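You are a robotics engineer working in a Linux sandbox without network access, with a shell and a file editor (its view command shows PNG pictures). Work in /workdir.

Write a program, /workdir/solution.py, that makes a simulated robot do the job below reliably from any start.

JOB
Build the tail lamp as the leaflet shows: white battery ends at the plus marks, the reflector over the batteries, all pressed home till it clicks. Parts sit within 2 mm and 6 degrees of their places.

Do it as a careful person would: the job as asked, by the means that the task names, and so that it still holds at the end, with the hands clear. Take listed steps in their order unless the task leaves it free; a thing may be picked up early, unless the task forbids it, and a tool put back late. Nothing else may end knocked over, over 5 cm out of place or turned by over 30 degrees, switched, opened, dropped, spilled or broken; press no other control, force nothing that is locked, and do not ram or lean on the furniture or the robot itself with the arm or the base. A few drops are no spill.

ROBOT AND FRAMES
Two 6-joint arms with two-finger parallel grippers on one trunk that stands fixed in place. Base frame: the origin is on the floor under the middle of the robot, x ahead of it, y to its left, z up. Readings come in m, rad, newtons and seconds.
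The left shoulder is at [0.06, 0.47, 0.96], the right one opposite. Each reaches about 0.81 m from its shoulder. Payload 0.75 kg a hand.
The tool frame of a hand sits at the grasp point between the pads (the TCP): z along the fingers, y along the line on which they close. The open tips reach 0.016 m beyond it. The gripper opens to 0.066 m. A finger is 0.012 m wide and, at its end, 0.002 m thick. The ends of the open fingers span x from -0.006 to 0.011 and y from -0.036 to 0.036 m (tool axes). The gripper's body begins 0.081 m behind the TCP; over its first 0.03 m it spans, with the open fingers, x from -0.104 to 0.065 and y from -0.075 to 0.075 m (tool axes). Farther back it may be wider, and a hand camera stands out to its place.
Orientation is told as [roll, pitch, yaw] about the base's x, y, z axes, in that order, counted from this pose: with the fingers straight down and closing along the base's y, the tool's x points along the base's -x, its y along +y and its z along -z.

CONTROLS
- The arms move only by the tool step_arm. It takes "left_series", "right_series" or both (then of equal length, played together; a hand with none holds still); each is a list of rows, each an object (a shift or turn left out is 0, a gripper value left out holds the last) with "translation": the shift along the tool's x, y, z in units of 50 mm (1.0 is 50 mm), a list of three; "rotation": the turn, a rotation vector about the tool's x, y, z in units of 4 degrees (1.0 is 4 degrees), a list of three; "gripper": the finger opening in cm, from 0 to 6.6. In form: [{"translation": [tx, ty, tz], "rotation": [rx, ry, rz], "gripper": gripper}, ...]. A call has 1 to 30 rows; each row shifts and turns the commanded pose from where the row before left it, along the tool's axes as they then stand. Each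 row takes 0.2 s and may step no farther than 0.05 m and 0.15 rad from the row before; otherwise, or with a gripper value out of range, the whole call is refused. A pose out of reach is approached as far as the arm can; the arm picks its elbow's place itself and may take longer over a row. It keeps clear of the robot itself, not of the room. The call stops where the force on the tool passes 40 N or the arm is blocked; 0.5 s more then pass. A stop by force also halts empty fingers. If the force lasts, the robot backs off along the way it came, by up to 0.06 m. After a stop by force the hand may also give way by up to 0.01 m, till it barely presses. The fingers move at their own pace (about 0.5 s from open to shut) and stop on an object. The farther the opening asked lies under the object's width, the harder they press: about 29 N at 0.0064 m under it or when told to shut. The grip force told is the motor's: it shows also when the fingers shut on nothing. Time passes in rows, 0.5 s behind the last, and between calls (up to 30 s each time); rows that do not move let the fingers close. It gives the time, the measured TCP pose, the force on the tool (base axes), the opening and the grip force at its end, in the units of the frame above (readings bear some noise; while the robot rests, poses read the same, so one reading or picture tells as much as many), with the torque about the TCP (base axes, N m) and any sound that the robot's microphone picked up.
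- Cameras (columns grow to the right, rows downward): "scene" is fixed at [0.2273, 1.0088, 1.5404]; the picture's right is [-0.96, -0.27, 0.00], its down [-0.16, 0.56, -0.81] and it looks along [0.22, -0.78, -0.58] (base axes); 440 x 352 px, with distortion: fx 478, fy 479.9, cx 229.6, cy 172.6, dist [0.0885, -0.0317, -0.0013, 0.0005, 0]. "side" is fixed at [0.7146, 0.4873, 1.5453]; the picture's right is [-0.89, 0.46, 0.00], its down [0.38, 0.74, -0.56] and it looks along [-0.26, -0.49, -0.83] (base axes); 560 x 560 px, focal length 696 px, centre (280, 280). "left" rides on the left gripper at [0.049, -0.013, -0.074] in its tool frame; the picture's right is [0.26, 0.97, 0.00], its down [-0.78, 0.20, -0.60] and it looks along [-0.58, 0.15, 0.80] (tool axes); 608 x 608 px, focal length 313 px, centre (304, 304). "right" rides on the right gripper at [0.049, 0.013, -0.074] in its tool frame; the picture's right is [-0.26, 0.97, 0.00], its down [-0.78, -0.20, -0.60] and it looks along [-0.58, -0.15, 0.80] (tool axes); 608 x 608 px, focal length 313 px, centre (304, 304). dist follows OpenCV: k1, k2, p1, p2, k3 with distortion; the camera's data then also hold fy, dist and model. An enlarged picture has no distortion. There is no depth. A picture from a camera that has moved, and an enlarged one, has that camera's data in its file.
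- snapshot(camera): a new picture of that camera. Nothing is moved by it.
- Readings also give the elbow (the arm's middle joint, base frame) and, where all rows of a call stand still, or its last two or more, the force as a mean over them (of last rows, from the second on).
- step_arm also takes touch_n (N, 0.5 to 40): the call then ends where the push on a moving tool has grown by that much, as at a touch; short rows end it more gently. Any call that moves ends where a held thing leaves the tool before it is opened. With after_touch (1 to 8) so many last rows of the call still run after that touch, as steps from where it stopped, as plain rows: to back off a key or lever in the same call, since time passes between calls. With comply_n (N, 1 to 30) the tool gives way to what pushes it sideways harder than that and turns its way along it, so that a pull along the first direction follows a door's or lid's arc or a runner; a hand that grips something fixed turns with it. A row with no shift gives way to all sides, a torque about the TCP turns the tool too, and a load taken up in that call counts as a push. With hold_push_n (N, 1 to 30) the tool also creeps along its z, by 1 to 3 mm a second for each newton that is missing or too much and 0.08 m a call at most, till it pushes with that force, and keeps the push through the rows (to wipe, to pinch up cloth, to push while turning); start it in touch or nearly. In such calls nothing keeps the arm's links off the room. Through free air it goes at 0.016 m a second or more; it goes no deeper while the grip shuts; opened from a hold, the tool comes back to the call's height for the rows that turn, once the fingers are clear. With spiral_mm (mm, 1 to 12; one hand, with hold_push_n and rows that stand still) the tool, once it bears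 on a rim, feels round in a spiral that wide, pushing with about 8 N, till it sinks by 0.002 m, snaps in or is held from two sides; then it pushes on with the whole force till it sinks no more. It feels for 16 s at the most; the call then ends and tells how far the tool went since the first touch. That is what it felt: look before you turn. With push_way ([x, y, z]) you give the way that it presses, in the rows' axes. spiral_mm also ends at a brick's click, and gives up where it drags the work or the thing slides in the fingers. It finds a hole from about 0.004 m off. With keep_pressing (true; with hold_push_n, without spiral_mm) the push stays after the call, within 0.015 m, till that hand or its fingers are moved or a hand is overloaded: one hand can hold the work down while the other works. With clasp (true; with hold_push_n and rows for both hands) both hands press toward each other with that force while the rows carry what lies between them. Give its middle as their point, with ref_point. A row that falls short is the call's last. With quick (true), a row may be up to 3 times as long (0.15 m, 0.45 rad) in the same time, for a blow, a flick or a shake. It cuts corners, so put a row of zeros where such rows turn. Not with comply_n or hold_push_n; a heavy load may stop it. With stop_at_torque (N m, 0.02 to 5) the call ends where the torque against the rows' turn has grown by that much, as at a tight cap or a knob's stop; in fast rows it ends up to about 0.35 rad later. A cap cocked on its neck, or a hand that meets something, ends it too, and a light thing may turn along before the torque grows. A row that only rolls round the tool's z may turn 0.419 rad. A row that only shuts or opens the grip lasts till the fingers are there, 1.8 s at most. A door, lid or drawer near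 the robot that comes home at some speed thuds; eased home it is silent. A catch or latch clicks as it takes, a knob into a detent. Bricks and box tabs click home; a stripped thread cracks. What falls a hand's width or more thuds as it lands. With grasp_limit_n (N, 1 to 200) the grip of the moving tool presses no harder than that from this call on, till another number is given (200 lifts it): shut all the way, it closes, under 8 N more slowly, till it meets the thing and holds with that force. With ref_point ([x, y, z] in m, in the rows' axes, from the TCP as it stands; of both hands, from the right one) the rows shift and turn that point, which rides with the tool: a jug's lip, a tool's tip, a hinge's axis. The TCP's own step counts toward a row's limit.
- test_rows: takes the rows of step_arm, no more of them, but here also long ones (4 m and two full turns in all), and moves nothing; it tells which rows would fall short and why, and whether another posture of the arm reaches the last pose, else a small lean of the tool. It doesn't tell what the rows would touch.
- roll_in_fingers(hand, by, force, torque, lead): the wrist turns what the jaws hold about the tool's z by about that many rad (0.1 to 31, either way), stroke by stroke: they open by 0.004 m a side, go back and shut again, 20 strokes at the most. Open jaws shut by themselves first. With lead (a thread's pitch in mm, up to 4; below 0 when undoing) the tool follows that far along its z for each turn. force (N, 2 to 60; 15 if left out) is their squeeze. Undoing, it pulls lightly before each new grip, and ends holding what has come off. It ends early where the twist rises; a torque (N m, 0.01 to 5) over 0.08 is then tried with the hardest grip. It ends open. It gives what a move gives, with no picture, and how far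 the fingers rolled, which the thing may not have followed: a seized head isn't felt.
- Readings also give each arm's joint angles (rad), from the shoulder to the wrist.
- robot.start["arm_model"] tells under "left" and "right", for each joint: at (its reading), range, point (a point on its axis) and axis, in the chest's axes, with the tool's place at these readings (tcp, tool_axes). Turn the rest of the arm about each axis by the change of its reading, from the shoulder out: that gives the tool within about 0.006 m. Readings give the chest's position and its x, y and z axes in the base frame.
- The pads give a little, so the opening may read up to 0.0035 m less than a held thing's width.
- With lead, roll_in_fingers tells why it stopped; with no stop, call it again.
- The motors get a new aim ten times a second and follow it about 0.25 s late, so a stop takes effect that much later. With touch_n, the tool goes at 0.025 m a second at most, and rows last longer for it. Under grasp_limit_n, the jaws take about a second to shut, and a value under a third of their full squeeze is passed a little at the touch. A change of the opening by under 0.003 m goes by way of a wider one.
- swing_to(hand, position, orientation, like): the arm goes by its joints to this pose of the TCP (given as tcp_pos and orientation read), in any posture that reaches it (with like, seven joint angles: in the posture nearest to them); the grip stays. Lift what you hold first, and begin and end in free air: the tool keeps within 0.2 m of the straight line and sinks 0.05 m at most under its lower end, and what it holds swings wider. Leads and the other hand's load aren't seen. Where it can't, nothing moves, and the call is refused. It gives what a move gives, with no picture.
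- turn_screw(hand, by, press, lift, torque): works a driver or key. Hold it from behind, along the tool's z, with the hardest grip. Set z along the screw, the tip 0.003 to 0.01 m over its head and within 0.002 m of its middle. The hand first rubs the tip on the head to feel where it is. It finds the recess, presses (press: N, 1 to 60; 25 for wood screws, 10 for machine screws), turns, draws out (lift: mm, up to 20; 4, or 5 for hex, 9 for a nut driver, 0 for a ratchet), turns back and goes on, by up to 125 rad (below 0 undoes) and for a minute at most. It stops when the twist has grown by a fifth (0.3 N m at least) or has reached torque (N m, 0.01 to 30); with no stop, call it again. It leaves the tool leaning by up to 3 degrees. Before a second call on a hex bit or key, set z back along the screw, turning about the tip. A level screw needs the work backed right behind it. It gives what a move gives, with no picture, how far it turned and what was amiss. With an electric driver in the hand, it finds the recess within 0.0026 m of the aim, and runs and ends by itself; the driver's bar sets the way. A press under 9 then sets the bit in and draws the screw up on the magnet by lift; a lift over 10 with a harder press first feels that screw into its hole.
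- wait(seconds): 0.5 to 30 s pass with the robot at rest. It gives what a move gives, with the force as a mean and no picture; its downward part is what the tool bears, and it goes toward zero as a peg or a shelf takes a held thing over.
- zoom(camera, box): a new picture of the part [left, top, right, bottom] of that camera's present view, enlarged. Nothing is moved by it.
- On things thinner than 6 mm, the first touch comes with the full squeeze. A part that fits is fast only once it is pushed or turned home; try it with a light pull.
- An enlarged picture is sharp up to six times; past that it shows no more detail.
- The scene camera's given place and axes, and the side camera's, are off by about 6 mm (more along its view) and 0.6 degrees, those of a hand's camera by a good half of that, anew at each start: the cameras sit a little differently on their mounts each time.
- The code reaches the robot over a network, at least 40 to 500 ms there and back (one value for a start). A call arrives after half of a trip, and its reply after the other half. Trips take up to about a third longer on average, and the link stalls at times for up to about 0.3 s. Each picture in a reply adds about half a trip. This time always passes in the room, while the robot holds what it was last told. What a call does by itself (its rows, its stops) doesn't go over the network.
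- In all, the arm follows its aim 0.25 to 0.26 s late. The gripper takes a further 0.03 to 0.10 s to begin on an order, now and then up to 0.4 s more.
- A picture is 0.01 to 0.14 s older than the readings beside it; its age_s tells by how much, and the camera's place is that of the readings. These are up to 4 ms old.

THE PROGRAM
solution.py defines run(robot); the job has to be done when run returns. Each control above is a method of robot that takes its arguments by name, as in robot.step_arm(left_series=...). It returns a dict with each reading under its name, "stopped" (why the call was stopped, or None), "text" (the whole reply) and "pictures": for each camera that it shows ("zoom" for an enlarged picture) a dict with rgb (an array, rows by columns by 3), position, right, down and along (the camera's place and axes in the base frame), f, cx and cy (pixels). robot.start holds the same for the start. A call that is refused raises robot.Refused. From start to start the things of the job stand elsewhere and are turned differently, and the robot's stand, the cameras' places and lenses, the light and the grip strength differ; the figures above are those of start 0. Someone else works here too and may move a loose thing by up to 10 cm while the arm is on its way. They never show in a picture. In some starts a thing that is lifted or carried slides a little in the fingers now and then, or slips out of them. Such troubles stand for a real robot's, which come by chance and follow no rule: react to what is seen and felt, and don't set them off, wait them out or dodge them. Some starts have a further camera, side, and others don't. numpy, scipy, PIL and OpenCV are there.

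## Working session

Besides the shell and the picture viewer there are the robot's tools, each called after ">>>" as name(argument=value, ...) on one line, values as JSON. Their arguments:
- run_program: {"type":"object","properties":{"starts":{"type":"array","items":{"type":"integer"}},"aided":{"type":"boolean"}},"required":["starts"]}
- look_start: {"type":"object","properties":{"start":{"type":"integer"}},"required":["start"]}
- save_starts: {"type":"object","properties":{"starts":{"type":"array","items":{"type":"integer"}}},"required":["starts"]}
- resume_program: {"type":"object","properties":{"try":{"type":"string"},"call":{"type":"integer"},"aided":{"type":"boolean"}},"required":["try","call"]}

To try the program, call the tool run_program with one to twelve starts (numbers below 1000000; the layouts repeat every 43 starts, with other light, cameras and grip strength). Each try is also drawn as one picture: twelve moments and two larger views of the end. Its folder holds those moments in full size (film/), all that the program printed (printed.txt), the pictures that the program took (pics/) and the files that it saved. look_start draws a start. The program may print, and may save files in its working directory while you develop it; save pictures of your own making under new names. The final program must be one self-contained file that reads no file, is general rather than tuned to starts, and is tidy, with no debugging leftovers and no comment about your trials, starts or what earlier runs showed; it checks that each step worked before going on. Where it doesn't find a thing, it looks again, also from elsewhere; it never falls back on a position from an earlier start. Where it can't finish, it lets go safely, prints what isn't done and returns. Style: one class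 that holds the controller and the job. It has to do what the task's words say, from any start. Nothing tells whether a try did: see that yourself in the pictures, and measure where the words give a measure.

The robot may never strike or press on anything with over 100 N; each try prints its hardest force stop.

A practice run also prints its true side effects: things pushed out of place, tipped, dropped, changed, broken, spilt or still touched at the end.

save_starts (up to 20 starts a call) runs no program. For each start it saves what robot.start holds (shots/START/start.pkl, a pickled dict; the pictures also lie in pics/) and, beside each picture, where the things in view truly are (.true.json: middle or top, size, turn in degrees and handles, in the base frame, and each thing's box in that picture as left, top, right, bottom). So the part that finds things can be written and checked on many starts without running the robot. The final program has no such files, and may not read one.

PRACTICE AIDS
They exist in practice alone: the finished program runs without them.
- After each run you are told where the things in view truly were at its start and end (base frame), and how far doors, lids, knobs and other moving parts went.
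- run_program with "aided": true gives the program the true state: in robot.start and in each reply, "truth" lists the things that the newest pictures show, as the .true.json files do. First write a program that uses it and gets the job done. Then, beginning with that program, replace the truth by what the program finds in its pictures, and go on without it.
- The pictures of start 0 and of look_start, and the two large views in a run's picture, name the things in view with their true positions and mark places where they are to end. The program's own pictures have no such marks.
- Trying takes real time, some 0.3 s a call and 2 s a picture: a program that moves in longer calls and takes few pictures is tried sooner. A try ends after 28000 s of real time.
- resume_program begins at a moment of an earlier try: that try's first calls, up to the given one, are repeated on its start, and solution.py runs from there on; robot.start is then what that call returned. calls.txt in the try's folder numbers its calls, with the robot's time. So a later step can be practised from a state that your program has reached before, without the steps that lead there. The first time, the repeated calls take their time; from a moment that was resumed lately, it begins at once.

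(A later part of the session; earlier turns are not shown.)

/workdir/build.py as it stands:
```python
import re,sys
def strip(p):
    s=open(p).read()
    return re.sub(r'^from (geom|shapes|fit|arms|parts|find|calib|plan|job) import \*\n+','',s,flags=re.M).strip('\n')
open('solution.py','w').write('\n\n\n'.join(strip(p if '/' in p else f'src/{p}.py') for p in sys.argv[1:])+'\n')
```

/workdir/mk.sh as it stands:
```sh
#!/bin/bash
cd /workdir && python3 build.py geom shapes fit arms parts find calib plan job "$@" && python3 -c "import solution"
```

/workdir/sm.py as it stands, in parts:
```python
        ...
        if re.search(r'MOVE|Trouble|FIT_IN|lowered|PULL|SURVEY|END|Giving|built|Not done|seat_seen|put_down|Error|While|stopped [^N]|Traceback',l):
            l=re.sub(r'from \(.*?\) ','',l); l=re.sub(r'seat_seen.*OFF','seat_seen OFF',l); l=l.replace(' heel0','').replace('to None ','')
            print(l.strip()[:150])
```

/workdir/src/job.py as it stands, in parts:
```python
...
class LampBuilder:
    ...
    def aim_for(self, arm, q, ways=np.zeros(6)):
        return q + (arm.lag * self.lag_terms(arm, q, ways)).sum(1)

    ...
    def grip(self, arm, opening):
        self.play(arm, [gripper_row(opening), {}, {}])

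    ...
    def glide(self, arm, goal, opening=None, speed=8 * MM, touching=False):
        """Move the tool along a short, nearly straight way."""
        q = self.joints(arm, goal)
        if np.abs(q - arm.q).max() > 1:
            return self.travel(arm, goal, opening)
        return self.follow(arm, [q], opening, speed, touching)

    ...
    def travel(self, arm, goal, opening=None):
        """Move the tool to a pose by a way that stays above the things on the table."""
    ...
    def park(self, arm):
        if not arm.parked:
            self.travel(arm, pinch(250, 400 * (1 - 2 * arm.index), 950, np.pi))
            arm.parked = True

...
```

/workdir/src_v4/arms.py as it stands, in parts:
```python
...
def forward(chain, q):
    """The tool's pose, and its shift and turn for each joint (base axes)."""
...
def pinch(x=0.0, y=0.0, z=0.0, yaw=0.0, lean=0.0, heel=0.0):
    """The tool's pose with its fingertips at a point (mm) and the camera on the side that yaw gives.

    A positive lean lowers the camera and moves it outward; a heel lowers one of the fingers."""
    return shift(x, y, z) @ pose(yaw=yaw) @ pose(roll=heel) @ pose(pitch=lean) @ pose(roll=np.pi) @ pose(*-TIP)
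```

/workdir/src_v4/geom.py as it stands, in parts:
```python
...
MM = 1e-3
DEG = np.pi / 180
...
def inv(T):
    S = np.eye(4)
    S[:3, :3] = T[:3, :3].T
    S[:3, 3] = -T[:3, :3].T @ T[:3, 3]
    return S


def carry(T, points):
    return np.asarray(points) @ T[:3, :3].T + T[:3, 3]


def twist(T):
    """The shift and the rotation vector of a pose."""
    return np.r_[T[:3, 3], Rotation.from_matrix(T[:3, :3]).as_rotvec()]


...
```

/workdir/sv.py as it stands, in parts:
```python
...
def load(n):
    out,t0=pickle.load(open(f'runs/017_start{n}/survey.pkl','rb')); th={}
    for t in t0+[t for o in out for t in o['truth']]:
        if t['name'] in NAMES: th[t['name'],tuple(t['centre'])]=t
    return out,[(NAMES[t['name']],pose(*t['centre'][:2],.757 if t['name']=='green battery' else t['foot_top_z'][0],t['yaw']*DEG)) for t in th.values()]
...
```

```bash
cd /workdir; for s in 13 14 17 19 3 9; do echo == $s; grep -E "TRIAL seal|LIE seal|RESULT seal|pinch|seat_seen" runs/023_start$s/printed.txt | awk '/TRIAL seal/{f=1} /TRIAL lens/{f=0} f' | sed -E 's/\(.*°\)$//; s/  +/ /g; s/seat_seen.*OFF/seat_seen OFF/' | cut -c1-120 | head -44; done
```

```text
== 13
 298 TRIAL seal L dz [-1.8 -1. ] way -1 nod dir [0.8 0.6] x0 yaw0 lean16 heel0 w58
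 304 LIE seal laid [ 0.2 -1.8 3.7 6.4 0. -0.3] tip [ 0.6 -1.1 11.6] 0.57 0.36 
 307 LIE seal swept [ 0.2 -0.2 2.8 5.9 0.4 -0.1] tip [ 1. -1.8 9.2] 0.40 0.39 
 310 LIE seal swept [-0.5 -3.2 -1.7 6.7 -0.1 0.1] tip [ 0.4 -5.6 7.8] 0.40 0.40 
 310 RESULT seal L down True steps 2
 313 seat_seen OFF [ 0. -0.4 0.4 -0.1 0. -0.1]
 339 pinch 57.8 3.8
== 14
 217 TRIAL seal L dz [0.3 0. ] way 1 nod dir [1. 0.] x0 yaw0 lean-0 heel0 w58
 226 LIE seal laid [-2. 0.9 6.6 -5.9 -2.7 0. ] tip [-3.1 0.5 10.5] 0.56 0.39 
 229 LIE seal swept [-2. -0.3 3.8 -0.5 -2.6 -0.1] tip [0. 0.6 6.6] 0.51 0.41 
 230 pinch 57.9 3.6
 233 LIE seal drawnL [ 0.4 0. 2.9 -1.7 0.8 -0.1] tip [5.4 0.1 6.8] 0.39 0.42 
 235 LIE seal swept [ 0.4 0.5 3. -5.5 0.4 0.2] tip [6.7 0.5 7. ] 0.41 0.39 
 237 LIE seal swept [-0.1 0.5 2.8 -5.9 0.7 0.1] tip [ 8.8 -0.6 6.8] 0.39 0.40 
 239 LIE seal swept [ 0.2 -2.7 -3.2 1.8 1.5 0.2] tip [10. -1.2 6.9] 0.40 0.38 
 239 RESULT seal L down True steps 5
 242 seat_seen OFF [-0. 0.4 0.3 -0. 0.1 -0. ]
== 17
 225 TRIAL seal F dz [-0.1 -0.2] way 1 nod dir [-0.4 -0.9] x0 yaw180 lean-0 heel0 w58
 234 LIE seal laid [-2. -0.2 4.6 -2.2 -3.2 0. ] tip [-2.9 0.1 11. ] 0.49 0.47 
 237 LIE seal swept [-2.1 -0.3 4.6 -2.5 -3.2 -0.1] tip [-5.2 0.5 7.3] 0.48 0.48 
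 239 LIE seal swept [-2.5 0.4 5.4 -3.4 -2.5 0.2] tip [-4.2 -1.5 7.7] 0.49 0.45 
 241 LIE seal swept [-3.1 0. 5.2 -3.4 -3. -0.2] tip [-4.7 -3. 8.1] 0.51 0.47 
 244 LIE seal swept [-3.5 0.2 4.6 -1.7 -3. -0.1] tip [-3. -2.8 8.4] 0.52 0.47 
 247 LIE seal swept [-4.1 0.3 4.9 -1.8 -2.8 0.1] tip [-1.7 -1.3 8.2] 0.50 0.47 
 250 LIE seal swept [-4.4 2.6 -1.1 -3.6 -2.6 0. ] tip [-2. 0.9 7.3] 0.48 0.45 
 250 RESULT seal F down True steps 5
 253 seat_seen OFF None
 258 seat_seen OFF None
 268 TRIAL seal L dz [0. 0.1] way 1 nod dir [-0.4 -0.9] x0 yaw180 lean-0 heel0 w58
 274 LIE seal laid [-1.2 0.2 4.1 0.2 -2.8 0.3] tip [ 0.6 1.4 10.5] 0.49 0.47 
 277 LIE seal swept [-1.5 0.3 4.9 -1.6 -2.8 0.1] tip [ 0.9 -0.3 6.5] 0.50 0.46 
 279 LIE seal swept [-1.7 -0.5 4.4 -1.7 -3.3 -0. ] tip [0.8 1.5 6.6] 0.48 0.49 
 281 LIE seal swept [ 2.6 2.6 -0.3 -5.9 -2.7 -0.2] tip [0.1 1.1 6.8] 0.46 0.42 
 283 LIE seal swept [-2.7 2.5 -1.1 -4.7 -2.8 -0.1] tip [ 0.3 -0. 7. ] 0.46 0.42 
 285 LIE seal swept [ 2.5 2.5 -0.5 -5.8 -2.6 -0.1] tip [-0.1 0.5 6.8] 0.45 0.41 
 287 LIE seal swept [ 2.5 2.5 -0.5 -6. -2.6 -0.1] tip [-1.1 0.2 7.4] 0.45 0.40 
 287 RESULT seal L down False steps 5
 292 TRIAL seal Q dz [0.2 0.5] way 1 nod dir [-0.5 -0.9] x0 yaw180 lean-0 heel0 w58
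 299 LIE seal laid [-3.2 1.5 5.2 -3.7 -2.8 0.4] tip [-4.1 2.7 14.1] 0.59 0.42 
 302 LIE seal swept [-5.5 -0.5 4.5 -1.5 -3.1 0. ] tip [-5.9 -2.5 5. ] 0.53 0.46 
 304 LIE seal swept [-5.1 -0.6 4.5 -1.6 -3.2 -0. ] tip [-6.3 1.2 5.6] 0.53 0.50 
 306 LIE seal swept [-4.7 -0.6 4.5 -1.5 -3.1 -0. ] tip [-6.5 1.8 6.2] 0.54 0.48 
 308 LIE seal swept [-4.5 -0.6 4.6 -1.7 -2.9 0. ] tip [-4.8 2.3 7.7] 0.49 0.45 
 310 LIE seal swept [-4.3 -0.5 4.6 -1.8 -2.9 0. ] tip [-4.6 1.1 8.7] 0.48 0.44 
 313 LIE seal swept [-4.2 -0. 4.8 -1.6 -2.9 0.1] tip [-4.6 -0.7 6.3] 0.49 0.42 
 313 RESULT seal Q down False steps 5
 380 seat_seen OFF None
 388 TRIAL seal Q dz [-0. -0.] way 1 nod dir [-0.2 -1. ] x0 yaw180 lean8 heel0 w58
 394 LIE seal laid [-3. 2. 6.4 -5.9 -2.9 -0. ] tip [-3.3 3.2 12. ] 0.64 0.49 
 397 LIE seal swept [-3.1 2.9 7.4 -3. -0.6 0.1] tip [-4.2 0.4 6.9] 0.59 0.42 
 399 LIE seal swept [-2.1 -0. 3.6 0.8 -3. 0.1] tip [-4.9 -2.7 7.6] 0.53 0.44 
 400 pinch 58.2 2.9
 403 LIE seal drawnL [-0.2 -0.1 1.3 -0.3 0.7 0. ] tip [-2. 0.9 9.4] 0.37 0.52 
 403 RESULT seal Q down True steps 3
 406 seat_seen OFF [ 0.1 0.2 0.3 0. -0.1 -0.3]
== 19
 236 TRIAL seal Q dz [-0. 0.2] way 1 nod dir [ 0. -1.] x0 yaw180 lean-0 heel0 w58
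 243 LIE seal laid [ 0.4 0.6 5. -8.9 0.1 0.1] tip [0.4 0.7 8.3] 0.37 0.49 
 246 LIE seal swept [ -0.1 3.4 1. -17.4 -0.1 0. ] tip [-2.1 4.8 8. ] 0.43 0.43 
 248 LIE seal swept [ -0.2 2.1 -5.1 -14.5 0.2 -0. ] tip [-0.8 3.1 8.4] 0.50 0.44 
 248 RESULT seal Q down True steps 2
 251 seat_seen OFF [ 0.2 -0.4 0.1 0. 0.1 0.2]
 299 pinch 57.7 28.6
 317 pinch 57.9 3.5
== 3
 237 TRIAL seal Q dz [-0.6 0.5] way 1 nod dir [ 0.7 -0.8] x0 yaw0 lean8 heel0 w58
 247 LIE seal laid [-3.2 2. 6.6 -4.1 -2.6 -0.1] tip [-3.9 2. 11.6] 0.53 0.39 
 250 LIE seal swept [-2.7 0.5 3.8 -0.2 -2.8 0.1] tip [-5.1 0.1 9.1] 0.48 0.42 
 252 pinch 57.6 2.7
 255 LIE seal drawnL [-2.3 0.3 3.9 -0. -2.7 -0. ] tip [-2.5 1.3 8.3] 0.52 0.40 
 257 pinch 57.8 4.2
 260 LIE seal drawnL [ 0.6 0.3 0.7 -0.2 0.2 -0. ] tip [ 3.7 -0.1 7.5] 0.46 0.42 
 260 RESULT seal Q down True steps 3
 263 seat_seen OFF [ 0.5 0.1 0.3 -0.1 0. 0.1]
 289 pinch 57.4 31.2
== 9
 232 TRIAL seal F dz [-0.1 -0.1] way 1 nod dir [0.4 0.9] x0 yaw0 lean-0 heel0 w58
 238 LIE seal laid [-1.9 -0.3 4.6 2.5 -2.7 -0.3] tip [-3. -0.7 8.2] 0.49 0.38 
 241 LIE seal swept [-2.2 -0.5 4.7 2.1 -2.9 -0.1] tip [-2.7 2. 7.1] 0.51 0.39 
 243 LIE seal swept [-2.6 -0.5 5. 3. -2.9 -0. ] tip [-3.8 0.9 8.4] 0.50 0.42 
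 246 LIE seal swept [-2.8 -0.4 5. 3.3 -2.9 0.1] tip [-4.8 0.2 10.3] 0.50 0.39 
 249 LIE seal swept [-3.1 0.1 6.3 6.7 -2.8 0.4] tip [-5.6 0. 8.5] 0.48 0.41 
 252 LIE seal swept [-3.3 -0.4 6.2 6. -3.1 0.1] tip [-6.7 2.4 6.4] 0.49 0.38 
 254 LIE seal swept [-7.1 0.2 4.9 4.2 -3.5 0.2] tip [-8.2 -1.2 8.7] 0.45 0.39 
 254 RESULT seal F down False steps 5
 259 TRIAL seal L dz [-0.1 -0.2] way 1 nod dir [0.4 0.9] x0 yaw0 lean-0 heel0 w58
 265 LIE seal laid [-0.2 -0.1 4. 1.1 -2.5 0. ] tip [-0.1 0.3 11.2] 0.46 0.27 
 268 LIE seal swept [-7.3 -0.3 4.4 0.8 -2.4 -0.4] tip [-9.7 0.8 10.3] 0.47 0.38 
 270 pinch 57.7 4.1
 273 LIE seal drawnL [-0.1 -0.8 -0.4 8.8 -0.8 0.1] tip [3. 2.7 7.4] 0.39 0.22 
 275 LIE seal swept [-6. -3.4 -1.2 7.5 -0.2 0.3] tip [-6.2 -2.4 10. ] 0.45 0.32 
 275 RESULT seal L down True steps 3
 278 seat_seen OFF [-0.1 -0.4 0.3 0. 0. 0. ]
 317 pinch 47.8 33.0
```

```bash
cd /workdir; for s in 13 17 19 3 9; do echo == $s; grep -E "TRIAL lens|LIE lens|RESULT lens|heard .*(click|snap)" runs/023_start$s/printed.txt | awk '/TRIAL lens/{f=1} f' | sed -E 's/\(.*°\)$//; s/  +/ /g; s/LIE lens//; s/dz.*x/x/' | cut -c1-100 | head -19; done; grep -h "heard" runs/023_start3/printed.txt | cut -c1-120
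```

```text
== 13
 328 TRIAL lens Q x0 yaw180 lean16 heel0 w58
 336  laid [-2.9 -0.2 1.8 0.5 -2. 0.1] tip [-3.4 -1.6 26.8] 0.62 0.23 
 338  swept [-0.2 -0. 1.6 0.3 -1.9 0. ] tip [-4. 0.5 27. ] 0.61 0.19 
 342  drawnL [-0.6 0.5 1.4 0.3 -0.1 0.1] tip [-4.3 0.9 28.1] 0.62 0.25 
 342 RESULT lens Q down True steps 2
 347 TRIAL lens F x0 yaw180 lean16 heel0 w58
 353  laid [-2.6 0.7 2.2 0.3 -1.3 0.3] tip [-6.8 0.3 30.8] 0.62 0.21 
 355  swept [-0. 1. 1.4 0.4 -0.1 0.2] tip [-6.4 0.4 31.1] 0.63 0.26 
 355 RESULT lens F down True steps 1
 360 TRIAL lens L x0 yaw180 lean16 heel0 w58
 366  laid [-2.9 2.4 3.3 -3.5 -1.8 0.2] tip [-9.4 2.6 33.4] 0.60 0.27 
 368  swept [-3.2 3.5 3.4 -4.2 -1.8 0.3] tip [-9.6 -6.5 35.7] 0.61 0.27 
 370  swept [-2.9 3.4 3.1 -3.9 -1.7 0.3] tip [-9.4 3.8 35.6] 0.58 0.27 
 372  swept [-3.2 3.4 3.3 -3.9 -1.7 0.2] tip [-10.2 4.1 37.1] 0.58 0.29 
 374  swept [-3.2 3.5 3.4 -4. -1.7 0.2] tip [-11.6 -4.2 37.1] 0.62 0.29 
 376  swept [-3.1 3.4 3.3 -4. -1.7 0.3] tip [-11.7 -4. 38.5] 0.62 0.32 
 378  swept [-3.2 3.4 3.3 -4. -1.7 0.3] tip [-12.1 -3.3 41.6] 0.63 0.31 
 378 RESULT lens L down False steps 5
== 17
 421 TRIAL lens F x0 yaw0 lean8 heel0 w58
 437  laid [ 0.2 0.6 1.1 0.1 0.1 -0. ] tip [ 1.4 -0.3 26.8] 0.58 0.37 
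 437 RESULT lens F down True steps 0
 442 TRIAL lens L x0 yaw0 lean8 heel0 w58
 448  laid [ 3.7 1.1 2.9 -3.4 1.8 -0.2] tip [ 3.7 1.2 35.4] 0.58 0.40 
 450  swept [ 3.9 3.1 3.1 -3.8 1.7 -0.6] tip [ 2.9 -1.3 36.5] 0.57 0.38 
 452  swept [ 3.9 3.2 3.1 -3.7 1.8 -0.6] tip [ 2.5 -1. 36.9] 0.58 0.38 
 454  swept [ 3.6 3.2 2.8 -3.6 1.8 -0.5] tip [ 0.4 7.7 37.4] 0.59 0.43 
 456  swept [ 3.7 3.2 2.9 -3.6 1.8 -0.5] tip [ 1.2 8.8 37.1] 0.59 0.43 
 458  swept [ 3.7 3.2 2.8 -3.6 1.8 -0.6] tip [ 1.2 9. 37.4] 0.59 0.44 
 460  swept [ 3.6 3.2 2.8 -3.6 1.8 -0.5] tip [ 1.1 8. 37.2] 0.58 0.43 
 460 RESULT lens L down False steps 5
== 19
 289 TRIAL lens F x18 yaw0 lean24 heel0 w58
 296  laid [-2.4 0.6 2.3 0.2 -1. -0.9] tip [14.7 0.2 29.3] 0.61 0.29 
 298  swept [-2.6 1.4 2.3 0.1 -1. -0.3] tip [15.8 -0.3 28.5] 0.60 0.32 
 302  drawnF [ 0.7 1.1 1.2 0.2 0.2 -0.6] tip [20.6 0.6 28.7] 0.61 0.23 
 302 RESULT lens F down True steps 2
 307 TRIAL lens L x18 yaw0 lean24 heel0 w58
 314  laid [-2.5 -0.7 3.4 3.9 -1.5 0. ] tip [18.4 -0.2 31.2] 0.62 0.31 
 316  swept [-2.8 0.3 1.6 0.2 -1.6 -0.3] tip [18.4 1.2 32.6] 0.62 0.34 
 320  drawnL [ 0.6 1.1 1.2 0.2 0.2 -0.4] tip [26.7 1.2 32.6] 0.62 0.32 
 320 RESULT lens L down True steps 2
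 325 TRIAL lens Q x18 yaw0 lean24 heel0 w58
 332  laid [-1.7 -1. 3.3 2.7 -1. -0.2] tip [24.5 -0.5 35.3] 0.62 0.39 
 334  swept [-1.2 -2.1 3.4 3.9 -1.5 -1.4] tip [17.1 -2.2 37. ] 0.62 0.31 
 336  swept [-1. -2.1 3.4 3.8 -1.5 -1.6] tip [17.1 5.3 36.5] 0.60 0.25 
 338  swept [-0.9 -2.1 3.4 3.7 -1.5 -1.8] tip [18. 4.5 38.3] 0.60 0.23 
 340  swept [-0.9 -2.1 3.5 3.7 -1.4 -1.8] tip [17.7 -1.9 43. ] 0.59 0.24 
 342  swept [-1. -2.2 3.4 3.6 -1.4 -1.8] tip [17.4 -6.7 45.6] 0.61 0.27 
 344  swept [-1. -2.2 3.4 3.6 -1.4 -1.8] tip [16.9 -8. 46.7] 0.61 0.27 
 344 RESULT lens Q down False steps 5
== 3
 279 TRIAL lens F x0 yaw0 lean-0 heel0 w58
 286  laid [-2.7 2.1 3.1 -3.8 -1.5 0.1] tip [-4.2 1.8 26.8] 0.59 0.61 
 288  swept [-2.6 1.1 1.8 -0.3 -1.1 -0.3] tip [-2.9 -1.6 27.2] 0.59 0.60 
 292  drawnF [-0.5 -0.5 1. -0.1 0.1 0.1] tip [ 0.1 -0.2 27.9] 0.61 0.58 
 292 RESULT lens F down True steps 2
 297 TRIAL lens L x0 yaw0 lean-0 heel0 w58
 303  laid [-2.2 1.4 3. -2.6 -1. 0.4] tip [-1.9 0.8 30.8] 0.61 0.60 
 305  swept [-0.6 0.2 1.1 -0.1 0.2 -0.1] tip [-0. -3.2 32.2] 0.62 0.55 
 305 RESULT lens L down True steps 1
 [call 306 heard snap stopped None ]
 [call 341 heard snap stopped None ]
== 9
 292 TRIAL lens Q x-18 yaw180 lean16 heel0 w58
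 299  laid [-1.5 -0.5 2.2 0.5 -1.3 0.4] tip [-17.9 -0.6 27.3] 0.51 0.28 
 301  swept [ 0.2 -0.1 1.3 0.4 -0.2 0.5] tip [-21.8 0.3 27.1] 0.52 0.27 
 301 RESULT lens Q down True steps 1
 306 TRIAL lens F x-18 yaw180 lean16 heel0 w58
 314  laid [-2.5 -0.3 1.4 0.5 -1.9 0.2] tip [-22. -0.6 33.4] 0.52 0.26 
 316  swept [-2.5 -0.3 1.4 0.3 -1.9 0.2] tip [-21.1 -3.7 34.3] 0.52 0.26 
 320  drawnF [ 1.2 -0.1 1. 0.3 -0.2 0.4] tip [-15.6 -0.1 36.4] 0.55 0.30 
 320 RESULT lens F down True steps 2
      [call 107 heard snap stopped None ]
      [call 138 heard snap stopped None ]
      [call 174 heard snap stopped None ]
      [call 306 heard snap stopped None ]
      [call 341 heard snap stopped None ]
```

```bash
cd /workdir; cat > exp/e10.py <<'E'
def run(robot):
    b=LampBuilder(robot); L,R=b.arms
    note=b.note
    def n2(r): note(r); b.last=r
    b.note=n2
    b.park(R)
    def show(tag):
        print(tag,'aim',forward(L.chain,L.aim)[0][:3,3].round(4),'is',forward(L.chain,L.q)[0][:3,3].round(4)); print('   ',{k:v for k,v in b.last.items() if k not in('pictures','text') and not k.startswith(('left_','right_'))}, b.last['text'][:330].replace('\n',' | '))
    b.travel(L,pinch(260,160,810,np.pi/2)); show('a')
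    b.glide(L,pinch(195,160,810,np.pi/2)); show('b')
    b.glide(L,pinch(260,160,810,np.pi/2)); show('c')
    b.glide(L,pinch(195,160,810,np.pi/2)); show('d')
    L.aim=b.aim_for(L,L.q)
    b.glide(L,pinch(260,160,810,np.pi/2)); show('e')
    out=[]
    def test(arm,poses):
        poses=[forward(arm.chain,arm.aim)[0]]+poses
        steps=[twist(inv(a)@c) for a,c in zip(poses,poses[1:])]
        rows=[{"translation":(s[:3]/.05).tolist(),"rotation":(s[3:]/(4*DEG)).tolist()} for s in steps]
        return robot.test_rows(**{arm.name+'_series':rows})['text']
    import pickle
    for w in (66,0):
      b.grip(L,w*MM)
      for y in (160,-20,330):
        for yaw in (0,45,90,135,180):
          for lean in ((-16,-8,0,16,32,44) if y==160 else (0,24)):
            for z in (740,765):
              xs=np.arange(330,130,-8)
              t=test(L,[pinch(330,y,z,np.pi/2,0)]+[pinch(x,y,z,yaw*DEG,lean*DEG) for x in xs])
              out.append((w,y,yaw,lean,z,t))
    pickle.dump(out,open('rows.pkl','wb'))
E
./mk.sh exp/e10.py
```

```text
(no output)
```

>>> run_program(starts=[14])

```text
start 14: the program ran to its end; ended at 63 s after 208 calls; force stops 0; side effects: none; picture: runs/025_start14/film.png
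truly, at the start (base frame, m): lamp base middle [0.433, -0.043, 0.749], turned 106.0 degrees; mirror block middle [0.48, 0.059, 0.745], turned -132.0 degrees; white seal middle [0.422, 0.214, 0.759], turned -81.0 degrees; green battery middle [0.298, -0.104, 0.757], turned -86.0 degrees; green battery middle [0.343, -0.101, 0.757], turned 94.0 degrees; circuit board middle [0.334, 0.234, 0.763], turned -81.0 degrees; red lens middle [0.329, 0.026, 0.753], turned 95.0 degrees; red reflector middle [0.344, 0.171, 0.761], turned -81.0 degrees; ribbed board middle [0.387, 0.208, 0.749], turned -81.0 degrees; dome nut middle [0.526, 0.383, 0.756], turned -90.0 degrees; ribbed board middle [0.32, -0.103, 0.748], turned -86.0 degrees; amber reflector middle [0.63, 0.383, 0.78], turned 0.0 degrees; dome nut middle [0.526, 0.447, 0.756], turned -90.0 degrees; pedal end plate middle [0.576, 0.415, 0.759], turned -90.0 degrees; peg board middle [0.608, 0.415, 0.752], turned -90.0 degrees; amber reflector middle [0.63, 0.447, 0.78], turned 0.0 degrees
truly, at the end (base frame, m): lamp base middle [0.433, -0.043, 0.749], turned 106.0 degrees; mirror block middle [0.48, 0.059, 0.745], turned -132.0 degrees; white seal middle [0.422, 0.214, 0.759], turned -81.0 degrees; green battery middle [0.298, -0.104, 0.757], turned -86.0 degrees; green battery middle [0.343, -0.101, 0.757], turned 94.0 degrees; circuit board middle [0.334, 0.234, 0.763], turned -81.0 degrees; red lens middle [0.329, 0.026, 0.753], turned 95.0 degrees; red reflector middle [0.344, 0.171, 0.761], turned -81.0 degrees; ribbed board middle [0.387, 0.208, 0.749], turned -81.0 degrees; ribbed board middle [0.32, -0.103, 0.748], turned -86.0 degrees; dome nut middle [0.526, 0.383, 0.756], turned -90.0 degrees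; dome nut middle [0.526, 0.447, 0.756], turned -90.0 degrees; pedal end plate middle [0.576, 0.415, 0.759], turned -90.0 degrees; amber reflector middle [0.63, 0.383, 0.78], turned 0.0 degrees; peg board middle [0.608, 0.415, 0.752], turned -90.0 degrees
n about the tool's z of": [2.618, 0.0], 'chest position': [-0.0001, -0.0001, 0.96], 'chest axes': [[1.0, 0.0, 0.0], [0.0, 1.0, 0.0], [0.0, 0.0, 1.0]]} clock: 11.2 | left_tcp_pos: [0.2188, 0.1552, 0.8311] | left_orientation: [0.019, -0.005, -1.576] | left_force: [4.0, -5.8, -2.9] | left_wrist_torque: [0.04, 0.01, -0.15] | left_width: 0.0661 | left_grasp_force: 0.1 | left_joint angles: [1.112, 0.248, 0.0, 2.077, -0.021, 0.803, -0.452] | left_elbow: [0.1203, 0.352, 1.2367] | left hand out of reach
c aim [0.256  0.1494 0.8261] is [0.2772 0.1491 0.8303]
    {'stopped': None, 'clock': 14.0, "left joints allow a turn about the tool's z of": [2.443, -3.665], 'chest position': [-0.0001, -0.0001, 0.96], 'chest axes': [[1.0, 0.0, 0.0], [0.0, 1.0, 0.0], [0.0, 0.0, 1.0]]} clock: 14.0 | left_tcp_pos: [0.2772, 0.1491, 0.8303] | left_orientation: [0.007, -0.014, -1.571] | left_force: [-4.9, 4.9, 1.3] | left_wrist_torque: [-0.02, -0.12, 0.02] | left_width: 0.0661 | left_grasp_force: 0.0 | left_joint angles: [0.976, 0.337, 0.0, 1.936, 0.002, 0.855, -0.599] | left_elbow: [0.1491, 0.3403, 1.2222] | right_tcp_pos: [0.2547
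d aim [0.1849 0.1541 0.8319] is [0.2168 0.1506 0.8317]
    {'stopped': None, 'clock': 17.5, 'left hand out of reach, approached as far as the arm can': "row 14 (row 14: the arm would meet the robot's body; short by 0.007 m and 0.0 rad)", "left joints allow a turn about the tool's z of": [2.618, 0.0], 'chest position': [-0.0001, -0.0001, 0.96], 'chest axes': [[1.0, 0.0, 0.0], [0.0, 1.0, 0.0], [0.0, 0.0, 1.0]]} clock: 17.5 | left_tcp_pos: [0.2168, 0.1506, 0.8317] | left_orientation: [0.012, -0.023, -1.562] | left_force: [4.2, -5.5, -3.7] | left_wrist_torque: [0.07, 0.08, -0.03] | left_width: 0.0661 | left_grasp_force: 0.1 | left_joint angles: [1.115, 0.248, 0.0, 2.073, -0.003, 0.796, -0.445] | left_elbow: [0.1194, 0.3521, 1.2364] | left hand out of reac
e aim [0.2448 0.1473 0.8269] is [0.2558 0.155  0.8303]
    {'stopped': None, 'clock': 19.8, "left joints allow a turn about the tool's z of": [2.443, -3.491], 'chest position': [-0.0001, -0.0001, 0.96], 'chest axes': [[1.0, 0.0, 0.0], [0.0, 1.0, 0.0], [0.0, 0.0, 1.0]]} clock: 19.8 | left_tcp_pos: [0.2558, 0.155, 0.8303] | left_orientation: [0.003, -0.002, -1.575] | left_force: [-3.7, 5.0, 1.0] | left_wrist_torque: [-0.04, -0.03, 0.05] | left_width: 0.0661 | left_grasp_force: 0.0 | left_joint angles: [1.016, 0.3, 0.0, 1.995, -0.002, 0.843, -0.557] | left_elbow: [0.1364, 0.3464, 1.2295] | right_tcp_pos: [0.2544,
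```

```bash
cd /workdir; cat > t16.py <<'E'
import pickle,re,sys,numpy as np
sys.path.insert(0,'src')
from job import *
from scipy.optimize import least_squares,minimize
data=[(66,)+tuple(o[1:]) for o in pickle.load(open('runs/024_start14/rows.pkl','rb'))]+pickle.load(open('runs/025_start14/rows.pkl','rb'))
xs=np.arange(330,130,-8); rows=[]
for w,y,yaw,lean,z,t in data:
    m=re.search(r'\(row (\d+): ([^;]*); short by ([\d.]+) m',t)
    if m and 'body' in m[2]: rows.append((w,y,yaw,lean,z,xs[int(m[1])-2]+float(m[3])*1000*(int(m[1])>2)))
rows=np.array(rows)
def pts(w,p):
    rings=[(16,0,9,w/2+3),(-30,p[0],p[1],w/2+p[2]),(-58,p[3],p[4],w/2+p[5]),(-81,p[6],p[7],p[8])]
    R=np.array([[(x,s*y,z) for x,y in((a,h-12*(z<0)),(b,h-12*(z<0)),(4,h)) for s in(1,-1)] for z,a,b,h in rings])
    P=np.concatenate([np.linspace(a,b,8).reshape(-1,3) for a,b in zip(R,R[1:])])
    return P
def bound(P,yaw,lean,z,X0,Z0):
    Q=carry(pinch(0,0,z,yaw*DEG,lean*DEG),P*MM)/MM
    return X0-Q[Q[:,2]<Z0,0].min()
def simple(w):
    tips=[(x,s*(w/2+3),16) for x in(0,9) for s in(1,-1)]
    kn=[(x,s*(w/2+19),-30) for x in(-18,20) for s in(1,-1)]
    root=[(x,s*(w/2+24),-81) for x in(-30,30) for s in(1,-1)]
    body=[(65,s*30,-81) for s in(1,-1)]+[(-104,s*30,-111) for s in(1,-1)]
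    P=np.concatenate([np.linspace(tips,kn,3).reshape(-1,3),np.linspace(kn,root,4).reshape(-1,3),body])
    return P
for X0,Z0 in((170,835),(170,845),(172,840)):
    e=np.array([bound(simple(r[0]),*r[2:5],X0,Z0)-r[5] for r in rows]); print(X0,Z0,np.percentile(e,[0,5,25,50,75,95,100]).round())
for r,x in zip(rows,e):
    if abs(x)>10: print(r,round(x))
for w in (66,0):
  for yaw in (0,45,90,135,180): print(w,yaw,[ (int(r[3]),int(r[5])) for r in rows if r[0]==w and r[1]==160 and r[2]==yaw and r[4]==740])
E
python3 t16.py
```

```text
170 835 [-84. -22.  -8.   1.   5.  12.  25.]
170 845 [-40. -21.  -4.   3.   8.  18.  51.]
172 840 [-41. -19.  -3.   5.   9.  18.  30.]
[ 66.  60.  90. -16. 745. 249.] -20
[ 66.  60.  90.  16. 745. 247.] -18
[ 66.  60.  90.  32. 745. 249.] -20
[ 66.  60. 120.  32. 745. 270.] -12
[ 66.  60. 210.  16. 745. 242.] 19
[ 66.  60. 240.  32. 745. 270.] -12
[ 66.  60. 270. -16. 745. 249.] -20
[ 66.  60. 270.  16. 745. 248.] -19
[ 66.  60. 270.  32. 745. 249.] -20
[ 66. 160.   0. -16. 765. 212.] 11
[ 66. 160.   0.  -8. 740. 203.] 17
[ 66. 160.   0.  -8. 765. 203.] 10
[ 66. 160.   0.   0. 740. 194.] 12
[ 66. 160.   0.  32. 740. 163.] 13
[ 66. 160.   0.  44. 740. 159.] 16
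[ 66. 160.  45. -16. 740. 275.] 17
[ 66. 160. 135.   0. 740. 221.] 15
[ 66. 160. 135.  16. 740. 240.] 13
[ 66. 160. 180.   0. 740. 214.] 18
[ 66. 160. 180.  16. 765. 204.] 11
[ 66. 160. 180.  44. 740. 296.] -13
[ 66. -20.   0.   0. 740. 193.] 14
[ 66. -20.  45.   0. 740. 226.] 11
[ 66. -20. 135.   0. 740. 220.] 16
[ 66. -20. 135.  24. 740. 249.] 11
[ 66. -20. 135.  24. 765. 238.] 22
[ 66. -20. 180.   0. 740. 213.] 20
[ 66. -20. 180.  24. 740. 256.] 11
[ 66. -20. 180.  24. 765. 249.] 18
[ 66. 330.   0.   0. 740. 195.] 12
[ 66. 330.  90.  24. 740. 240.] -11
[ 66. 330. 135.   0. 740. 222.] 14
[ 66. 330. 135.  24. 765. 240.] 20
[ 66. 330. 180.   0. 740. 215.] 18
[ 66. 330. 180.  24. 765. 253.] 14
[  0. 160.   0. -16. 765. 212.] 11
[  0. 160.   0.  -8. 740. 203.] 17
[  0. 160.   0.  -8. 765. 203.] 10
[  0. 160.   0.   0. 740. 194.] 12
[  0. 160.   0.  32. 740. 162.] 14
[  0. 160.   0.  44. 740. 158.] 17
[  0. 160.  45. -16. 740. 275.] 17
[  0. 160.  45.  -8. 740. 240.] -17
[  0. 160.  45.  32. 740. 196.] -14
[  0. 160.  90. -16. 740. 238.] -36
[  0. 160.  90.  -8. 740. 237.] -41
[  0. 160.  90.  16. 740. 238.] -36
[  0. 160.  90.  32. 740. 239.] -37
[  0. 160.  90.  32. 765. 189.] 13
[  0. 160.  90.  44. 740. 238.] -36
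[  0. 160.  90.  44. 765. 238.] -36
[  0. 160. 135. -16. 740. 201.] -14
[  0. 160. 135.   0. 740. 209.] 27
[  0. 160. 135.  16. 740. 240.] 13
[  0. 160. 180.   0. 740. 214.] 18
[  0. 160. 180.  16. 765. 204.] 11
[  0. 160. 180.  44. 740. 296.] -13
[  0. -20.   0.   0. 740. 192.] 14
[  0. -20.  45.   0. 740. 202.] 11
[  0. -20.  45.  24. 740. 198.] -11
[  0. -20.  90.  24. 740. 236.] -34
[  0. -20.  90.  24. 765. 187.] 15
[  0. -20. 135.   0. 740. 206.] 30
[  0. -20. 135.  24. 740. 249.] 11
[  0. -20. 135.  24. 765. 233.] 27
[  0. -20. 180.   0. 740. 213.] 20
[  0. -20. 180.  24. 740. 256.] 11
[  0. -20. 180.  24. 765. 249.] 18
[  0. 330.   0.   0. 740. 195.] 12
[  0. 330.  45.  24. 740. 201.] -14
[  0. 330.  90.   0. 740. 226.] -24
[  0. 330.  90.  24. 740. 240.] -38
[  0. 330. 135.   0. 740. 210.] 26
[  0. 330. 135.  24. 765. 236.] 24
[  0. 330. 180.   0. 740. 215.] 18
[  0. 330. 180.  24. 765. 253.] 14
66 0 [(-16, 306), (-8, 203), (0, 194), (16, 175), (32, 163), (44, 159)]
66 45 [(-16, 275), (-8, 240), (0, 228), (16, 213), (32, 199), (44, 191)]
66 90 [(-16, 238), (-8, 237), (0, 224), (16, 238), (32, 239), (44, 238)]
66 135 [(-16, 207), (-8, 214), (0, 221), (16, 240), (32, 263)]
66 180 [(-16, 167), (-8, 176), (0, 214), (16, 248), (32, 265), (44, 296)]
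0 0 [(-16, 306), (-8, 203), (0, 194), (16, 174), (32, 162), (44, 158)]
0 45 [(-16, 275), (-8, 240), (0, 223), (16, 197), (32, 196), (44, 184)]
0 90 [(-16, 238), (-8, 237), (0, 211), (16, 238), (32, 239), (44, 238)]
0 135 [(-16, 201), (-8, 198), (0, 209), (16, 240), (32, 263)]
0 180 [(-16, 167), (-8, 176), (0, 214), (16, 248), (32, 265), (44, 296)]
```

```bash
cd /workdir; cat >> t16.py <<'E'
print('----')
def model(p):
    rings=[[(x,s*h,z) for x in xs_ for s in(1,-1)] for z,xs_,h in((16,(0,9),36),(-30,(-16,18),p[0]),(-70,(-24,24),p[1]),(-p[2],(-24,24),75))]
    return np.vstack([np.linspace(a,b,3)[:2].reshape(-1,3) for a,b in zip(rings,rings[1:])]+[rings[-1]]+[[(x,s*h,z) for x,h,z in((65,p[3],-p[4]),(p[8],p[3],-111),(-104,p[5],-p[6])) for s in(1,-1)]])
R=rows[rows[:,0]==66]
def err(p): 
    P=model(p); return np.array([bound(P,*r[2:5],p[9],p[7])-r[5] for r in R])
rng=np.random.default_rng(0); p=np.array([50,58,90,20,85,30,111,838,65,166.]); f=lambda p:(lambda e:np.where(e<0,4*e**2,e**2).mean())(err(p)); b=f(p)
for i in range(500):
    n=np.round(p+rng.normal(size=10)*3*(rng.random(10)<.3)); c=f(n)
    if c<b: p,b=n,c
print(p,b,np.percentile(err(p),[0,5,25,50,75,95,100]).round())
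E
python3 t16.py | sed -n '/----/,$p'
```

```text
----
[ 60.  49.  87.  -1.  82.  16. 116. 842.  49. 170.] 63.352946628600925 [-9. -6. -2.  4.  7. 13. 18.]
```

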